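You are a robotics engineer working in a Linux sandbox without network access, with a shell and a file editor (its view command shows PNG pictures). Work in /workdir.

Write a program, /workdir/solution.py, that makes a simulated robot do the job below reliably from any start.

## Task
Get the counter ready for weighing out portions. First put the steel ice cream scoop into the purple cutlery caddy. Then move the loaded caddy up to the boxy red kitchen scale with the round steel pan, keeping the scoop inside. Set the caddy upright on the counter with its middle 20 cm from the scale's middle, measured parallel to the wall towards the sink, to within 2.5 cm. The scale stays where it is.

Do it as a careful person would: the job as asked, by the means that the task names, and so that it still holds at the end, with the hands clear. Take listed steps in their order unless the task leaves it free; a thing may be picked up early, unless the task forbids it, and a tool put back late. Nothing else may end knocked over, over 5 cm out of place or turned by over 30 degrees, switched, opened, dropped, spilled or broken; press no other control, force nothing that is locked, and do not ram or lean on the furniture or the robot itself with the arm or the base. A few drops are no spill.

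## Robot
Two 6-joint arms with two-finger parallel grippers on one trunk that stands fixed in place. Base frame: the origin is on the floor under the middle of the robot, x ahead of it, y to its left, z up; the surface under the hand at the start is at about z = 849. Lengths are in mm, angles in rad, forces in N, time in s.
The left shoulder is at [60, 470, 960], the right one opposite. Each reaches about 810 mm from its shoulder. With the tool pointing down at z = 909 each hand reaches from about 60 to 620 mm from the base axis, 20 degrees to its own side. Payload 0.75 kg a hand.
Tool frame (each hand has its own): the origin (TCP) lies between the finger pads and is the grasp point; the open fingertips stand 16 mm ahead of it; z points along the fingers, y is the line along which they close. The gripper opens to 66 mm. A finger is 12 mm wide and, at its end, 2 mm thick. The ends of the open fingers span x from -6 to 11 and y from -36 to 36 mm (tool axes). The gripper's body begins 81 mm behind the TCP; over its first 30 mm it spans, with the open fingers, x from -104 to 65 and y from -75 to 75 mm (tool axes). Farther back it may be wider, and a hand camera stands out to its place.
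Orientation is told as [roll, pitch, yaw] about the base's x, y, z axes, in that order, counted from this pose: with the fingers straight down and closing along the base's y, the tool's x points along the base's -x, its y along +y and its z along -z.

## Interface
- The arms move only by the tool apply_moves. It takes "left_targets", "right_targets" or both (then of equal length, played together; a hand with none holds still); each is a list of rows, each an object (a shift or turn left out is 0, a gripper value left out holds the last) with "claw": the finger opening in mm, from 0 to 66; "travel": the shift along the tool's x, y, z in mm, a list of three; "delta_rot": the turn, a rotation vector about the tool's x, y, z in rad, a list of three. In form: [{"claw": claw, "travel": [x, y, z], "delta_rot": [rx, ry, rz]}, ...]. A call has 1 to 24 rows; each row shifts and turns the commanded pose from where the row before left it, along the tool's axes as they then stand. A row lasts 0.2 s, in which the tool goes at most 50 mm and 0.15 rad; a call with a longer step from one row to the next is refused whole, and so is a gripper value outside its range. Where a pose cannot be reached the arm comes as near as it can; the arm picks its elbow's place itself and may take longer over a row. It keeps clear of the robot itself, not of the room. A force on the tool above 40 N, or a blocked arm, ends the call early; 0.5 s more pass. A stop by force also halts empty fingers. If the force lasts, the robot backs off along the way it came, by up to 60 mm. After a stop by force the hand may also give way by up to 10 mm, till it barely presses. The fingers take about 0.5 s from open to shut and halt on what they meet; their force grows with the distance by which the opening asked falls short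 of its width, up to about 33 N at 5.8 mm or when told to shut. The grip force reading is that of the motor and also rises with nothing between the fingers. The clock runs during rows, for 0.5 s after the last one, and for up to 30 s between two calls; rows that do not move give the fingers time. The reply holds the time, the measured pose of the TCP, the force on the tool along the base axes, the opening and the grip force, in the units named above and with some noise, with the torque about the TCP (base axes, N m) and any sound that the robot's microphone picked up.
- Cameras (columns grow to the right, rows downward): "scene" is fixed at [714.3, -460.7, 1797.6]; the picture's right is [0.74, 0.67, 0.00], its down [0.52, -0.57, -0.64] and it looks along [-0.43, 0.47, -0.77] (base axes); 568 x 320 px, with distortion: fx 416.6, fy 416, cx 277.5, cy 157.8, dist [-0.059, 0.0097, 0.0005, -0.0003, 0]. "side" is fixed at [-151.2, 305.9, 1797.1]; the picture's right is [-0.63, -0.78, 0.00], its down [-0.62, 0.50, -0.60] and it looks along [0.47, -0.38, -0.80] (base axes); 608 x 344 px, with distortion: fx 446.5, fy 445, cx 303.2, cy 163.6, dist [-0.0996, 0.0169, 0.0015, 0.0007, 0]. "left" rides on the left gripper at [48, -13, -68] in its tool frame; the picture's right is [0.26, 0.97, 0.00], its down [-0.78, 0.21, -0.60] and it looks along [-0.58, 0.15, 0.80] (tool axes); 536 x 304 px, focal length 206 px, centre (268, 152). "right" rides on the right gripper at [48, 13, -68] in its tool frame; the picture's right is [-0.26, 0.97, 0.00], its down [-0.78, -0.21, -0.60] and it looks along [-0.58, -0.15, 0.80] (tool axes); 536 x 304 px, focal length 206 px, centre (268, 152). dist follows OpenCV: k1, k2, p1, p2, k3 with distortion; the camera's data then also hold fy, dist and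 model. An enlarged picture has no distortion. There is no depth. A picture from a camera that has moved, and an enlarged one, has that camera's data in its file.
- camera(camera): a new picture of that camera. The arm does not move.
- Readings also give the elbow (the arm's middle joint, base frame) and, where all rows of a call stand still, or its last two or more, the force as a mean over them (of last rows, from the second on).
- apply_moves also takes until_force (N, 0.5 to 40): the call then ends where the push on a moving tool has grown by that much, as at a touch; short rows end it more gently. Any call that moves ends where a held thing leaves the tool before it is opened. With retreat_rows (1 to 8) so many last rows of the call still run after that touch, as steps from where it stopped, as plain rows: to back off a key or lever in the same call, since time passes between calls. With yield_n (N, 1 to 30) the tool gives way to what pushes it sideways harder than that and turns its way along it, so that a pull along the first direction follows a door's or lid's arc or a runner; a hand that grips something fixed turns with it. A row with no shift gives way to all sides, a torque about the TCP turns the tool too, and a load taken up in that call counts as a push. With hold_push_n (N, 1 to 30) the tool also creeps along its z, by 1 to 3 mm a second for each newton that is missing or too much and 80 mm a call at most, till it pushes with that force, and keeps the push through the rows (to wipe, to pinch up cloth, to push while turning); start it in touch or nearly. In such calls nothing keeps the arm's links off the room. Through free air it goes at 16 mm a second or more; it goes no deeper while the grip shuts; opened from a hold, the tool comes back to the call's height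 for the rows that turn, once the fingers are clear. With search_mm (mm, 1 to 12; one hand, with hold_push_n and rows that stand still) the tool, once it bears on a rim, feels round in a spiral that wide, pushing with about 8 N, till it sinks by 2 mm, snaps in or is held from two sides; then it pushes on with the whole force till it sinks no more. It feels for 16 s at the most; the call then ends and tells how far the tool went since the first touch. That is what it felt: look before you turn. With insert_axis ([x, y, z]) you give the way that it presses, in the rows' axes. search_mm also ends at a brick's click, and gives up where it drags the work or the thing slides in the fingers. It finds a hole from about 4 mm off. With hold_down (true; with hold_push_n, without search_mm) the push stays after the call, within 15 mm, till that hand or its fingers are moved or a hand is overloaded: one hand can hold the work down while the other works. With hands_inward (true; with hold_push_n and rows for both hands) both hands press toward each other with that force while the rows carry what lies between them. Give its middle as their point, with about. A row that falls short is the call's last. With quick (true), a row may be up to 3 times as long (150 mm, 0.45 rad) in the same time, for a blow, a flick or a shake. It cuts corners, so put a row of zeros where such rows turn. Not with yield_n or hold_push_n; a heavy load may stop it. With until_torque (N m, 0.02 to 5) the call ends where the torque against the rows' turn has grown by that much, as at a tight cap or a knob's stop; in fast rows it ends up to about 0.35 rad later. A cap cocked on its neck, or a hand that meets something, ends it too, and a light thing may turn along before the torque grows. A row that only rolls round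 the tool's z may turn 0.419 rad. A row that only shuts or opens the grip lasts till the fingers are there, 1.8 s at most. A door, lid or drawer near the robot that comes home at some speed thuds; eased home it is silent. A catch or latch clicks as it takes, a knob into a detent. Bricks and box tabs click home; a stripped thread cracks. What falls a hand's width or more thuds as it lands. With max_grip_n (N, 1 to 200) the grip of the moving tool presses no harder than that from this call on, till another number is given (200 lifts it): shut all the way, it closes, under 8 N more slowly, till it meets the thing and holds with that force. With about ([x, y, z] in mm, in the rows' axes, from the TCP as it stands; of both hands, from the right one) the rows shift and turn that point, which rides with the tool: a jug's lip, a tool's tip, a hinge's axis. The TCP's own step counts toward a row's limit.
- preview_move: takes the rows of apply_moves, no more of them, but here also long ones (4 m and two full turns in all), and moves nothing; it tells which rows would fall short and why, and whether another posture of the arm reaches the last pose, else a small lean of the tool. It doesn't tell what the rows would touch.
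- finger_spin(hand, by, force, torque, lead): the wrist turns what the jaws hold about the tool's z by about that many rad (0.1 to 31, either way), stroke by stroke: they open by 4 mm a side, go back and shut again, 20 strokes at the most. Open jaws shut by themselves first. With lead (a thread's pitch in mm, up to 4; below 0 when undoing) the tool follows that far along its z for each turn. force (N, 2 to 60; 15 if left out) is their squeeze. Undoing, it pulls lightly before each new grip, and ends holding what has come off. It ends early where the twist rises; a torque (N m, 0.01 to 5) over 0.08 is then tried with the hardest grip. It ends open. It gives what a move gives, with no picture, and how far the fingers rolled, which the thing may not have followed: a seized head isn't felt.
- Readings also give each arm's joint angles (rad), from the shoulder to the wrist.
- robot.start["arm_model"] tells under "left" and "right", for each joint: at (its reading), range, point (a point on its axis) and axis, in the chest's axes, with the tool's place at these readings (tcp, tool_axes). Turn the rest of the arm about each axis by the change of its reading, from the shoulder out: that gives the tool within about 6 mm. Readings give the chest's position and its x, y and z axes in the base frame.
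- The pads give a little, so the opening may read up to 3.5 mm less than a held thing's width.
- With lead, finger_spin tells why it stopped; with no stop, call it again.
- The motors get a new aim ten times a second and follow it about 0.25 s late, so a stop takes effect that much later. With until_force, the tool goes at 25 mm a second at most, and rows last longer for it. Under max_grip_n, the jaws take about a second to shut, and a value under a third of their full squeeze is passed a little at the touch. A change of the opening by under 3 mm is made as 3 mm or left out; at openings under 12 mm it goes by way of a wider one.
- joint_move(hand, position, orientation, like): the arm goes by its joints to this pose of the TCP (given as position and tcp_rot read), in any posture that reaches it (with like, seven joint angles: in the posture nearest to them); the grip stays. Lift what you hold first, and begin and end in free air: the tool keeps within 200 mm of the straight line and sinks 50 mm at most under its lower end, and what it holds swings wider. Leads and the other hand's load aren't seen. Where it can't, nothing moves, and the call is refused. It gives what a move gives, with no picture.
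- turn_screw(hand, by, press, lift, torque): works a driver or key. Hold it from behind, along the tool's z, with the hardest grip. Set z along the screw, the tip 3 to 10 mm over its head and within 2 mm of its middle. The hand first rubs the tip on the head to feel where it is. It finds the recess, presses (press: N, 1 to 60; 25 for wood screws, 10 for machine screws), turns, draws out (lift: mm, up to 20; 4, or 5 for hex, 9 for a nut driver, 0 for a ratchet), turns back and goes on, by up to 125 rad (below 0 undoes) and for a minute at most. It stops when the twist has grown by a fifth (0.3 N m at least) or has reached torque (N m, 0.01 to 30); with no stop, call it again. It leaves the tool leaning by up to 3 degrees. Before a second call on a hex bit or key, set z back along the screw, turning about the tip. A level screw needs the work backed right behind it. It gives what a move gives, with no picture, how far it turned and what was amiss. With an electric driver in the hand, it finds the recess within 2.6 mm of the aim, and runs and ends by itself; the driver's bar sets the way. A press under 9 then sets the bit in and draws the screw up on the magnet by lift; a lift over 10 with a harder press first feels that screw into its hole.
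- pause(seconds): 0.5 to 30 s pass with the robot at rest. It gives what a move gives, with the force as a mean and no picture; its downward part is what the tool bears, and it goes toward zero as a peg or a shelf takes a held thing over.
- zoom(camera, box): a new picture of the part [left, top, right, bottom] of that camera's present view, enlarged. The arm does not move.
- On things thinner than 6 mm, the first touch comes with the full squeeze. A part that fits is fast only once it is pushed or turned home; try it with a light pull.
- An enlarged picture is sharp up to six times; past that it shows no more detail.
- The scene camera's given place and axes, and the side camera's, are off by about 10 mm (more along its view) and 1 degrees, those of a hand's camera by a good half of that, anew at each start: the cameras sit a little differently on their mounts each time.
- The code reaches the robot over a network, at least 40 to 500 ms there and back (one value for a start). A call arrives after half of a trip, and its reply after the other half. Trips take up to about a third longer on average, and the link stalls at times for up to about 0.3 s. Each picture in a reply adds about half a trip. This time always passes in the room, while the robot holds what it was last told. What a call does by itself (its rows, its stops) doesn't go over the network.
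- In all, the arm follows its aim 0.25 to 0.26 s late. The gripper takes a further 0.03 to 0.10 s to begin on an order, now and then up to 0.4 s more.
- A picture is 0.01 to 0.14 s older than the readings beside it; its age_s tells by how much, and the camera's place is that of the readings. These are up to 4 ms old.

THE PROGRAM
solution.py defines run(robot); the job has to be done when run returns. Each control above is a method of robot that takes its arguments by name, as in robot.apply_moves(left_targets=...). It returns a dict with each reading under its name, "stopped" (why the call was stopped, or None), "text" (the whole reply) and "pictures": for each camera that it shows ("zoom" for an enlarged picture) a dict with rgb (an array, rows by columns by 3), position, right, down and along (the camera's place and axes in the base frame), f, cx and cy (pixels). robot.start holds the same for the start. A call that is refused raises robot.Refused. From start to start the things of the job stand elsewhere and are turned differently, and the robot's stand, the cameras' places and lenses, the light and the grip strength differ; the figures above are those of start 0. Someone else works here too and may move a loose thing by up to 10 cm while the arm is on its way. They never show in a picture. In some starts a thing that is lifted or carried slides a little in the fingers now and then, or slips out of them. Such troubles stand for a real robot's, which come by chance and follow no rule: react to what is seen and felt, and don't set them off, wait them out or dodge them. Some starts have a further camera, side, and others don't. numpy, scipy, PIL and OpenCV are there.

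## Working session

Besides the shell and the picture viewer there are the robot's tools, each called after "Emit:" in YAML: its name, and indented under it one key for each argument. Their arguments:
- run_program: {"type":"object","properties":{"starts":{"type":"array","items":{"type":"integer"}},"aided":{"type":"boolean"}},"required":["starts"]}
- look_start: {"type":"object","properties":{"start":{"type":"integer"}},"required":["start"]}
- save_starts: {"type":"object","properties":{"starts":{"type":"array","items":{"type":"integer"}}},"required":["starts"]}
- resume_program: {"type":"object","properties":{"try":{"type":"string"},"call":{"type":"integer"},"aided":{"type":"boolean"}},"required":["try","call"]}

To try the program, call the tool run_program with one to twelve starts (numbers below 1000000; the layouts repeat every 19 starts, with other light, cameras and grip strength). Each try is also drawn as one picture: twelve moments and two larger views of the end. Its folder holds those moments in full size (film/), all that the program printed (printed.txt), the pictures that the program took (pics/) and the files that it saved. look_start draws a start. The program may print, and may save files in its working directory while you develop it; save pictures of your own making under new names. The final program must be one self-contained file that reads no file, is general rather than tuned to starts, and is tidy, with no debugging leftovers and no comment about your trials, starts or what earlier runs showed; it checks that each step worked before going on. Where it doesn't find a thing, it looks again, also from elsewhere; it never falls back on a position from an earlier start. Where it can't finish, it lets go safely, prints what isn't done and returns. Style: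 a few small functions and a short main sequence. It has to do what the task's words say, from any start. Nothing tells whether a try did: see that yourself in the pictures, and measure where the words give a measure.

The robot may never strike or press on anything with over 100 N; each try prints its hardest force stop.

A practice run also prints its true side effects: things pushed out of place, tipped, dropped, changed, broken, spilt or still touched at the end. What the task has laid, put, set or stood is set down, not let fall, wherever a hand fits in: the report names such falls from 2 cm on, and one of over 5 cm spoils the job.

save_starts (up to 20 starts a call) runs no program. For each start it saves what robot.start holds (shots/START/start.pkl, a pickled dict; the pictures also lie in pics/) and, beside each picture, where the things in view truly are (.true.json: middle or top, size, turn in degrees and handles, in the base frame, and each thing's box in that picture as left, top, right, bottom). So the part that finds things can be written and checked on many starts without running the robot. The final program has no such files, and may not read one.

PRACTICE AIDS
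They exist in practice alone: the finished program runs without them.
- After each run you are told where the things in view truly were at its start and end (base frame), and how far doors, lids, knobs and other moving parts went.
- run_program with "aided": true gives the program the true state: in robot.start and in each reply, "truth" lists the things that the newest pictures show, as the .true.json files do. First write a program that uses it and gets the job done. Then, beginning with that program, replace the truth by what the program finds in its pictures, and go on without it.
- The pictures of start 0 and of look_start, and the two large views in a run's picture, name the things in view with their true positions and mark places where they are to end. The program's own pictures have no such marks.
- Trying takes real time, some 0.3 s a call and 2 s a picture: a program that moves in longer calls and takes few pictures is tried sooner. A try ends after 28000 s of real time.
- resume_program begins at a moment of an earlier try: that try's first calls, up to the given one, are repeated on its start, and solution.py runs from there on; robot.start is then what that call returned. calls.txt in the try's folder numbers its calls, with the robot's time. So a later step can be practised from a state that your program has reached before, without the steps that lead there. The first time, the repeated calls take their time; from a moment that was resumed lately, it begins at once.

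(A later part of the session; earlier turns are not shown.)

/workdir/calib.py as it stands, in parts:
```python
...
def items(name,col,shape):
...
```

View /workdir/runs/037_start513/film.png

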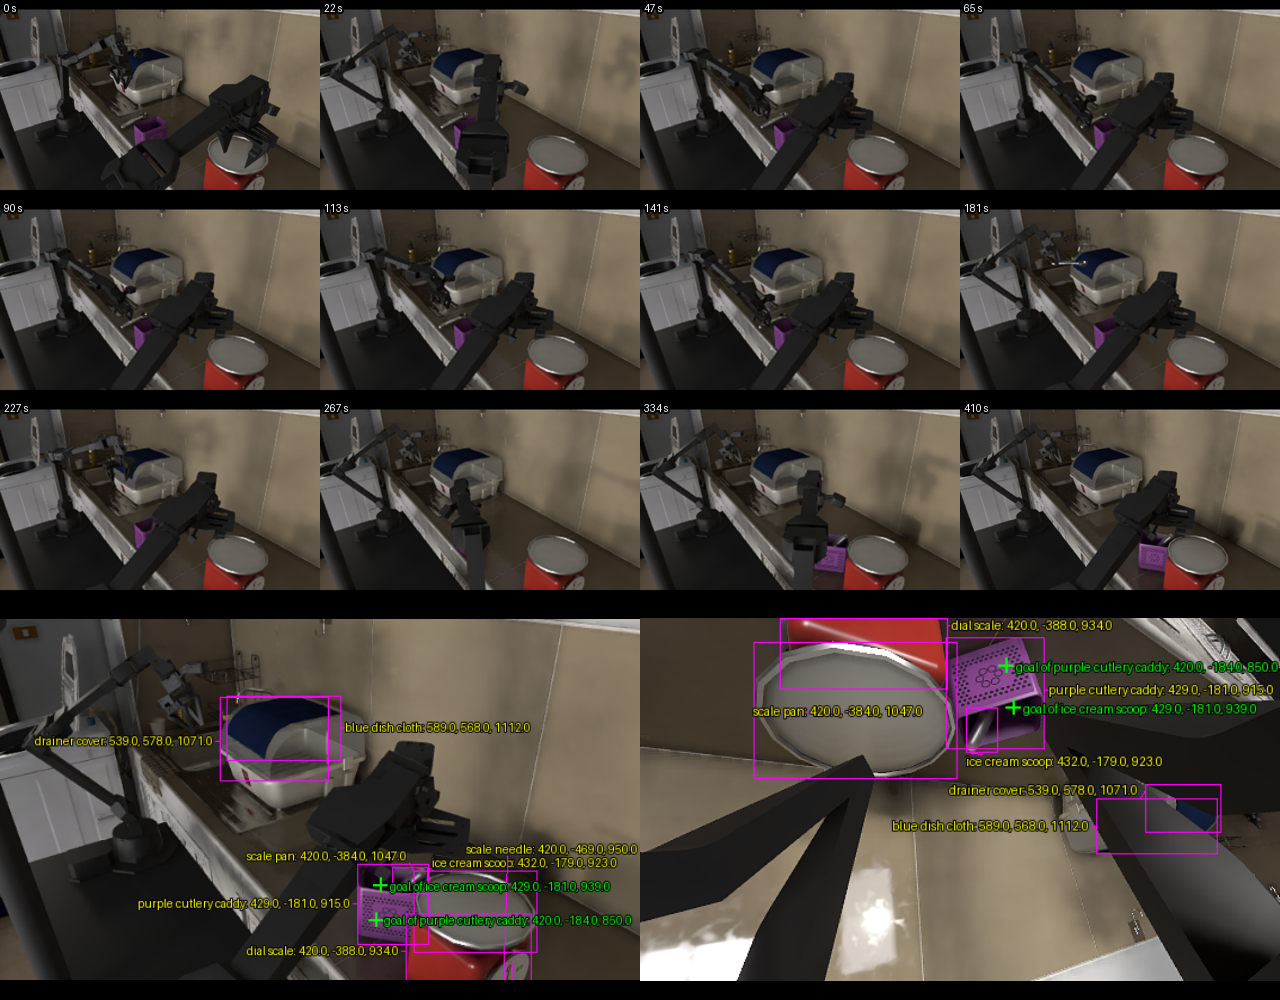

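Emit:
run_program:
  starts: [523,524,525,526,527,528,529,530,531]

```text
start 523: the program ran to its end; ended at 516 s after 336 calls; force stops 0; side effects: none; picture: runs/038_start523/film.png
truly, at the start (base frame, mm): ice cream scoop middle [539.0, 79.0, 862.0], turned -179.0 degrees; purple cutlery caddy middle [348.0, -92.0, 915.0], turned 0.0 degrees; drainer cover middle [539.0, 478.0, 1071.0], turned to -0.0 degrees (shut 0.0, open 112.0); blue dish cloth middle [589.0, 468.0, 1112.0], its own corners [[459.0, 328.0, 1038.0], [745.0, 328.0, 1127.0], [745.0, 605.0, 1125.0], [460.0, 604.0, 1042.0]], 86% lying open; scale pan middle [536.0, -508.0, 1047.0], slid to -0.0 (shut -2.0, open 16.0); covered dish drainer middle [638.0, 478.0, 990.0], turned 0.0 degrees
truly, at the end (base frame, mm): ice cream scoop middle [536.0, -284.0, 926.0], turned -19.0 degrees; purple cutlery caddy middle [538.0, -298.0, 915.0], turned -2.0 degrees; drainer cover middle [539.0, 478.0, 1071.0], turned to -0.0 degrees (shut 0.0, open 112.0); scale pan middle [536.0, -508.0, 1047.0], slid to -0.0 (shut -2.0, open 16.0); blue dish cloth middle [589.0, 468.0, 1112.0], its own corners [[459.0, 328.0, 1038.0], [745.0, 328.0, 1127.0], [745.0, 605.0, 1125.0], [460.0, 604.0, 1042.0]], 86% lying open; dial scale middle [536.0, -512.0, 934.0], turned 0.0 degrees
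truly, parts that move: drainer cover turns from 0 (shut) to 112 (open) degrees: -0 at the start, -0 to -0 on the way, -0 at the end; scale pan slides from -2 (shut) to 16 (open) mm: -0 at the start, -0 to -0 on the way, -0 at the end; scale needle turns from 0 (shut) to 350 (open) degrees: 0 at the start, 0 to 0 on the way, 0 at the end
Trying again: stopped in row 4 (left hand): the held thing left the tool; the commanded pose is now the measured one
Trying again: stopped in row 6 (left hand): the held thing left the tool; the commanded pose is now the measured one
Trying again: the scoop can't be brought to the caddy from where it lies
Trying again: stopped in row 6 (left hand): the held thing left the tool; the commanded pose is now the measured one
Done: the scoop is in the caddy, and the caddy stands by the scale.

start 524: the program ran to its end; ended at 270 s after 184 calls; force stops 0; side effects: none; picture: runs/038_start524/film.png
truly, at the start (base frame, mm): ice cream scoop middle [497.0, 236.0, 862.0], turned -39.0 degrees; purple cutlery caddy middle [419.0, -120.0, 915.0], turned 0.0 degrees
truly, at the end (base frame, mm): ice cream scoop middle [637.0, -145.0, 923.0], turned -103.0 degrees; purple cutlery caddy middle [639.0, -147.0, 915.0], turned -133.0 degrees; tiled counter top [590.0, -550.0, 850.0], turned 0.0 degrees; drainer cover middle [589.0, 528.0, 1071.0], turned to -0.0 degrees (shut 0.0, open 112.0); scale pan middle [639.0, -350.0, 1047.0], slid to -0.0 (shut -2.0, open 16.0); blue dish cloth middle [639.0, 518.0, 1112.0], its own corners [[509.0, 378.0, 1038.0], [795.0, 378.0, 1127.0], [795.0, 655.0, 1125.0], [510.0, 654.0, 1042.0]], 86% lying open
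truly, parts that move: scale pan slides from -2 (shut) to 16 (open) mm: -0 at the start, -0 to -0 on the way, -0 at the end; drainer cover turns from 0 (shut) to 112 (open) degrees: -0 at the start, -0 to -0 on the way, -0 at the end
Done: the scoop is in the caddy, and the caddy stands by the scale.

start 525: the program ran to its end; ended at 253 s after 162 calls; force stops 0; side effects: none; picture: runs/038_start525/film.png
truly, at the start (base frame, mm): ice cream scoop middle [552.0, 139.0, 862.0], turned -43.0 degrees; purple cutlery caddy middle [432.0, -76.0, 915.0], turned 0.0 degrees; tiled counter top [640.0, -550.0, 850.0], turned 0.0 degrees; drainer cover middle [639.0, 528.0, 1071.0], turned to -0.0 degrees (shut 0.0, open 112.0); blue dish cloth middle [689.0, 518.0, 1112.0], its own corners [[559.0, 378.0, 1038.0], [845.0, 378.0, 1127.0], [845.0, 655.0, 1125.0], [560.0, 654.0, 1042.0]], 86% lying open; scale pan middle [533.0, -511.0, 1047.0], slid to -0.0 (shut -2.0, open 16.0)
truly, at the end (base frame, mm): ice cream scoop middle [548.0, -300.0, 926.0], turned -67.0 degrees; purple cutlery caddy middle [544.0, -305.0, 915.0], turned -44.0 degrees; tiled counter top [640.0, -550.0, 850.0], turned 0.0 degrees; scale pan middle [533.0, -511.0, 1047.0], slid to -0.0 (shut -2.0, open 16.0); dial scale middle [533.0, -515.0, 934.0], turned 0.0 degrees; drainer cover middle [639.0, 528.0, 1071.0], turned to -0.0 degrees (shut 0.0, open 112.0)
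truly, parts that move: drainer cover turns from 0 (shut) to 112 (open) degrees: -0 at the start, -0 to -0 on the way, -0 at the end; scale pan slides from -2 (shut) to 16 (open) mm: -0 at the start, -0 to -0 on the way, -0 at the end
Done: the scoop is in the caddy, and the caddy stands by the scale.

start 526: the program ran to its end; ended at 350 s after 189 calls; force stops 0; side effects: none; picture: runs/038_start526/film.png
truly, at the start (base frame, mm): ice cream scoop middle [519.0, 23.0, 862.0], turned 130.0 degrees; purple cutlery caddy middle [416.0, -155.0, 915.0], turned 0.0 degrees; drainer cover middle [589.0, 528.0, 1071.0], turned to -0.0 degrees (shut 0.0, open 112.0); blue dish cloth middle [639.0, 518.0, 1112.0], its own corners [[509.0, 378.0, 1038.0], [795.0, 378.0, 1127.0], [795.0, 655.0, 1125.0], [510.0, 654.0, 1042.0]], 86% lying open; scale pan middle [558.0, -399.0, 1047.0], slid to -0.0 (shut -2.0, open 16.0); dial scale middle [558.0, -403.0, 934.0], turned 0.0 degrees
truly, at the end (base frame, mm): ice cream scoop middle [563.0, -202.0, 924.0], turned -70.0 degrees; purple cutlery caddy middle [561.0, -205.0, 915.0], turned -45.0 degrees; tiled counter top [590.0, -550.0, 850.0], turned 0.0 degrees; scale pan middle [558.0, -399.0, 1047.0], slid to -0.0 (shut -2.0, open 16.0); drainer cover middle [589.0, 528.0, 1071.0], turned to -0.0 degrees (shut 0.0, open 112.0); dial scale middle [558.0, -403.0, 934.0], turned 0.0 degrees; blue dish cloth middle [639.0, 518.0, 1112.0], its own corners [[509.0, 378.0, 1038.0], [795.0, 378.0, 1127.0], [795.0, 655.0, 1125.0], [510.0, 654.0, 1042.0]], 86% lying open
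truly, parts that move: drainer cover turns from 0 (shut) to 112 (open) degrees: -0 at the start, -0 to -0 on the way, -0 at the end; scale pan slides from -2 (shut) to 16 (open) mm: -0 at the start, -0 to -0 on the way, -0 at the end; hot water pot lid turns from 0 (shut) to 80 (open) degrees: -0 at the start, -0 to -0 on the way, -0 at the end; hot water pump plate slides from 0 (shut) to 22 (open) mm: -0 at the start, -0 to -0 on the way, -0 at the end
Trying again: the caddy no longer stands where it was seen
Done: the scoop is in the caddy, and the caddy stands by the scale.

start 527: the program ran to its end; ended at 195 s after 125 calls; force stops 0; side effects: none; picture: runs/038_start527/film.png
truly, at the start (base frame, mm): ice cream scoop middle [516.0, 155.0, 862.0], turned -30.0 degrees; purple cutlery caddy middle [487.0, -181.0, 915.0], turned 0.0 degrees; drainer cover middle [589.0, 528.0, 1071.0], turned to -0.0 degrees (shut 0.0, open 112.0); blue dish cloth middle [639.0, 518.0, 1112.0], its own corners [[509.0, 378.0, 1038.0], [795.0, 378.0, 1127.0], [795.0, 655.0, 1125.0], [510.0, 654.0, 1042.0]], 86% lying open; scale pan middle [592.0, -329.0, 1047.0], slid to -0.0 (shut -2.0, open 16.0)
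truly, at the end (base frame, mm): ice cream scoop middle [592.0, -123.0, 924.0], turned -51.0 degrees; purple cutlery caddy middle [592.0, -125.0, 915.0], turned -22.0 degrees; tiled counter top [590.0, -550.0, 850.0], turned 0.0 degrees; scale pan middle [592.0, -329.0, 1047.0], slid to -0.0 (shut -2.0, open 16.0); drainer cover middle [589.0, 528.0, 1071.0], turned to -0.0 degrees (shut 0.0, open 112.0); blue dish cloth middle [639.0, 518.0, 1112.0], its own corners [[509.0, 378.0, 1038.0], [795.0, 378.0, 1127.0], [795.0, 655.0, 1125.0], [510.0, 654.0, 1042.0]], 86% lying open; dial scale middle [592.0, -333.0, 934.0], turned 0.0 degrees
truly, parts that move: drainer cover turns from 0 (shut) to 112 (open) degrees: -0 at the start, -0 to -0 on the way, -0 at the end; scale pan slides from -2 (shut) to 16 (open) mm: -0 at the start, -0 to -0 on the way, -0 at the end
Done: the scoop is in the caddy, and the caddy stands by the scale.

start 528: the program ran to its end; ended at 369 s after 203 calls; force stops 0; side effects: none; picture: runs/038_start528/film.png
truly, at the start (base frame, mm): ice cream scoop middle [596.0, 120.0, 862.0], turned 125.0 degrees; purple cutlery caddy middle [464.0, -151.0, 915.0], turned 0.0 degrees; tiled counter top [590.0, -550.0, 850.0], turned 0.0 degrees; drainer cover middle [589.0, 528.0, 1071.0], turned to -0.0 degrees (shut 0.0, open 112.0); blue dish cloth middle [639.0, 518.0, 1112.0], its own corners [[509.0, 378.0, 1038.0], [795.0, 378.0, 1127.0], [795.0, 655.0, 1125.0], [510.0, 654.0, 1042.0]], 86% lying open; scale pan middle [455.0, -543.0, 1047.0], slid to -0.0 (shut -2.0, open 16.0); dial scale middle [455.0, -547.0, 934.0], turned 0.0 degrees
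truly, at the end (base frame, mm): ice cream scoop middle [454.0, -338.0, 924.0], turned -29.0 degrees; purple cutlery caddy middle [454.0, -341.0, 915.0], turned 0.0 degrees; tiled counter top [590.0, -550.0, 850.0], turned 0.0 degrees; scale pan middle [455.0, -543.0, 1047.0], slid to -0.0 (shut -2.0, open 16.0); dial scale middle [455.0, -547.0, 934.0], turned 0.0 degrees; drainer cover middle [589.0, 528.0, 1071.0], turned to -0.0 degrees (shut 0.0, open 112.0); blue dish cloth middle [639.0, 518.0, 1112.0], its own corners [[509.0, 378.0, 1038.0], [795.0, 378.0, 1127.0], [795.0, 655.0, 1125.0], [510.0, 654.0, 1042.0]], 86% lying open
truly, parts that move: drainer cover turns from 0 (shut) to 112 (open) degrees: -0 at the start, -0 to -0 on the way, -0 at the end; scale pan slides from -2 (shut) to 16 (open) mm: -0 at the start, -0 to -0 on the way, -0 at the end; scale needle turns from 0 (shut) to 350 (open) degrees: 0 at the start, 0 to 0 on the way, 0 at the end
Trying again: stopped in row 1 (left hand): the held thing left the tool; the commanded pose is now the measured one
Trying again: the scoop no longer lies where it was seen
Done: the scoop is in the caddy, and the caddy stands by the scale.

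start 529: the program ran to its end; ended at 375 s after 240 calls; force stops 0; side effects: none; picture: runs/038_start529/film.png
truly, at the start (base frame, mm): ice cream scoop middle [474.0, 124.0, 862.0], turned -164.0 degrees; purple cutlery caddy middle [457.0, -33.0, 915.0], turned 0.0 degrees; drainer cover middle [639.0, 528.0, 1071.0], turned to -0.0 degrees (shut 0.0, open 112.0); blue dish cloth middle [689.0, 518.0, 1112.0], its own corners [[559.0, 378.0, 1038.0], [845.0, 378.0, 1127.0], [845.0, 655.0, 1125.0], [560.0, 654.0, 1042.0]], 86% lying open
truly, at the end (base frame, mm): ice cream scoop middle [684.0, -351.0, 926.0], turned 143.0 degrees; purple cutlery caddy middle [686.0, -345.0, 915.0], turned -44.0 degrees; tiled counter top [640.0, -550.0, 850.0], turned 0.0 degrees; drainer cover middle [639.0, 528.0, 1071.0], turned to -0.0 degrees (shut 0.0, open 112.0)
truly, parts that move: drainer cover turns from 0 (shut) to 112 (open) degrees: -0 at the start, -0 to -0 on the way, -0 at the end; scale pan slides from -2 (shut) to 16 (open) mm: -0 at the start, -0 to -0 on the way, -0 at the end
Trying again: the fingers didn't close on the scoop's handle
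Trying again: the fingers didn't get down to the scoop
Done: the scoop is in the caddy, and the caddy stands by the scale.

start 530: the program ran to its end; ended at 216 s after 127 calls; force stops 0; side effects: none; picture: runs/038_start530/film.png
truly, at the start (base frame, mm): ice cream scoop middle [421.0, 21.0, 862.0], turned -86.0 degrees; purple cutlery caddy middle [501.0, -160.0, 915.0], turned 0.0 degrees; tiled counter top [590.0, -550.0, 850.0], turned 0.0 degrees; scale pan middle [424.0, -387.0, 1047.0], slid to -0.0 (shut -2.0, open 16.0); drainer cover middle [589.0, 528.0, 1071.0], turned to -0.0 degrees (shut 0.0, open 112.0); dial scale middle [424.0, -391.0, 934.0], turned 0.0 degrees; blue dish cloth middle [639.0, 518.0, 1112.0], its own corners [[509.0, 378.0, 1038.0], [795.0, 378.0, 1127.0], [795.0, 655.0, 1125.0], [510.0, 654.0, 1042.0]], 86% lying open
truly, at the end (base frame, mm): ice cream scoop middle [424.0, -182.0, 924.0], turned -36.0 degrees; purple cutlery caddy middle [424.0, -184.0, 915.0], turned -7.0 degrees; tiled counter top [590.0, -550.0, 850.0], turned 0.0 degrees; scale pan middle [424.0, -387.0, 1047.0], slid to -0.0 (shut -2.0, open 16.0); dial scale middle [424.0, -391.0, 934.0], turned 0.0 degrees; drainer cover middle [589.0, 528.0, 1071.0], turned to -0.0 degrees (shut 0.0, open 112.0); blue dish cloth middle [639.0, 518.0, 1112.0], its own corners [[509.0, 378.0, 1038.0], [795.0, 378.0, 1127.0], [795.0, 655.0, 1125.0], [510.0, 654.0, 1042.0]], 86% lying open
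truly, parts that move: scale pan slides from -2 (shut) to 16 (open) mm: -0 at the start, -0 to -0 on the way, -0 at the end; drainer cover turns from 0 (shut) to 112 (open) degrees: -0 at the start, -0 to -0 on the way, -0 at the end
Done: the scoop is in the caddy, and the caddy stands by the scale.

start 531: the program ran to its end; ended at 313 s after 183 calls; force stops 0; side effects: none; picture: runs/038_start531/film.png
truly, at the start (base frame, mm): ice cream scoop middle [451.0, 206.0, 862.0], turned 113.0 degrees; purple cutlery caddy middle [453.0, -26.0, 915.0], turned 0.0 degrees; scale pan middle [537.0, -309.0, 1047.0], slid to -0.0 (shut -2.0, open 16.0); dial scale middle [537.0, -313.0, 934.0], turned 0.0 degrees
truly, at the end (base frame, mm): ice cream scoop middle [541.0, -98.0, 926.0], turned -19.0 degrees; purple cutlery caddy middle [542.0, -108.0, 915.0], turned -1.0 degrees; tiled counter top [590.0, -500.0, 850.0], turned 0.0 degrees; scale pan middle [537.0, -309.0, 1047.0], slid to -0.0 (shut -2.0, open 16.0); dial scale middle [537.0, -313.0, 934.0], turned 0.0 degrees; drainer cover middle [589.0, 578.0, 1071.0], turned to -0.0 degrees (shut 0.0, open 112.0); blue dish cloth middle [639.0, 568.0, 1112.0], its own corners [[509.0, 428.0, 1038.0], [795.0, 428.0, 1127.0], [795.0, 705.0, 1125.0], [510.0, 704.0, 1042.0]], 86% lying open
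truly, parts that move: scale pan slides from -2 (shut) to 16 (open) mm: -0 at the start, -0 to -0 on the way, -0 at the end; drainer cover turns from 0 (shut) to 112 (open) degrees: -0 at the start, -0 to -0 on the way, -0 at the end
Trying again: the fingers didn't close on the scoop's handle
Done: the scoop is in the caddy, and the caddy stands by the scale.
```

```bash
cd /workdir && python3 - <<'E'
import numpy as np,glob,collections
R={513:((429,-181),(420,-384),(432,-179,923)),514:((474,-226),(467,-425),(480,-217,926)),515:((575,-382),(572,-577),(576,-380,925)),516:((517,-212),(517,-414),(514,-204,925)),517:((539,-245),(542,-442),(538,-238,925)),518:((659,-127),(645,-337),(660,-123,924)),519:((471,-132),(471,-333),(472,-130,924)),520:((611,-130),(621,-339),(612,-128,924)),521:((569,-285),(572,-486),(568,-276,926)),522:((490,-318),(491,-520),(492,-313,925)),
523:((538,-298),(536,-508),(536,-284,926)),524:((639,-147),(639,-350),(637,-145,923)),525:((544,-305),(533,-511),(548,-300,926)),526:((561,-205),(558,-399),(563,-202,924)),527:((592,-125),(592,-329),(592,-123,924)),528:((454,-341),(455,-543),(454,-338,924)),529:((686,-345),(680,-536),(684,-351,926)),530:((424,-184),(424,-387),(424,-182,924)),531:((542,-108),(537,-309),(541,-98,926))}
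print({s:round(float(np.hypot(c[0]-p[0],c[1]-p[1]-200)),1) for s,(c,p,k) in R.items()})
print('scoop off caddy middle, max',max(np.hypot(k[0]-c[0],k[1]-c[1]) for c,p,k in R.values()))
n=collections.Counter(); t=collections.Counter()
for d in sorted(glob.glob('runs/03[78]_*')):
    ks=[('slip' if 'left the tool' in l else 'force' if 'passed its limit' in l else l.strip()[:60]) for l in open(d+'/printed.txt')]
    n.update(ks); t.update(set(ks))
for k in n: print(n[k],'times in',t[k],'tries:',k)
E
cmp solution.py runs/038_start531/solution.py && cmp solution.py runs/037_start513/solution.py && echo "solution.py is the tested file"; grep -nE "open\(|pickle|truth" solution.py
```

```text
{513: 9.5, 514: 7.1, 515: 5.8, 516: 2.0, 517: 4.2, 518: 17.2, 519: 1.0, 520: 13.5, 521: 3.2, 522: 2.2, 523: 10.2, 524: 3.0, 525: 12.5, 526: 6.7, 527: 4.0, 528: 2.2, 529: 10.8, 530: 3.0, 531: 5.1}
scoop off caddy middle, max 14.142135623730951
1 times in 1 tries: force
10 times in 6 tries: slip
19 times in 19 tries: Done: the scoop is in the caddy, and the caddy stands by the
2 times in 2 tries: Trying again: the scoop no longer lies where it was seen
3 times in 3 tries: Trying again: the fingers didn't close on the scoop's handle
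2 times in 2 tries: Trying again: the scoop can't be brought to the caddy from w
1 times in 1 tries: Trying again: the caddy no longer stands where it was seen
1 times in 1 tries: Trying again: the fingers didn't get down to the scoop
solution.py is the tested file
```

```bash
cd /workdir && cmp solution.py final.py && echo identical && python3 -c "import ast;ast.parse(open('solution.py').read());print('parses')" && wc -l solution.py && grep -nE "open\(|pickle|truth|np\.load|imread|imwrite|\.save\(" solution.py; ls
```

```text
identical
parses
1175 solution.py
calib.py
data.py
dev.py
dev_aided.py
dump.py
e1.py
ed.py
exp1.py
final.py
held.pkl
incaddy.pkl
lay.pkl
lib0.py
log.txt
logs.py
main0.py
main_aided.py
mk.sh
mont.py
old
p1_geom.py
p2_hand.py
p3_see.py
p3b_find.py
p4_plan.py
p5_job.py
pics
probe.py
rep.sh
rep2.sh
runs
see0.py
shots
show.py
solution.py
solution_dev.py
start0
t1.py
t10.py
t11.py
t12.py
t13.py
t14.py
t15.py
t16.py
t17.py
t18.py
t19.py
t2.py
t20.py
t21.py
t22.py
t23.py
t24.py
t25.py
t26.py
t27.py
t28.py
t29.py
t3.py
t30.py
t31.py
t32.py
t33.py
t34.py
t35.py
t36.py
t37.py
t38.py
t39.py
t4.py
t40.py
t41.py
t42.py
t43.py
t44.py
t45.py
t46.py
t47.py
t48.py
t49.py
t5.py
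t50.py
t51.py
t52.py
t53.py
t54.py
t55.py
t56.py
t6.py
t7.py
t8.py
t9.py
v
viz.py
```

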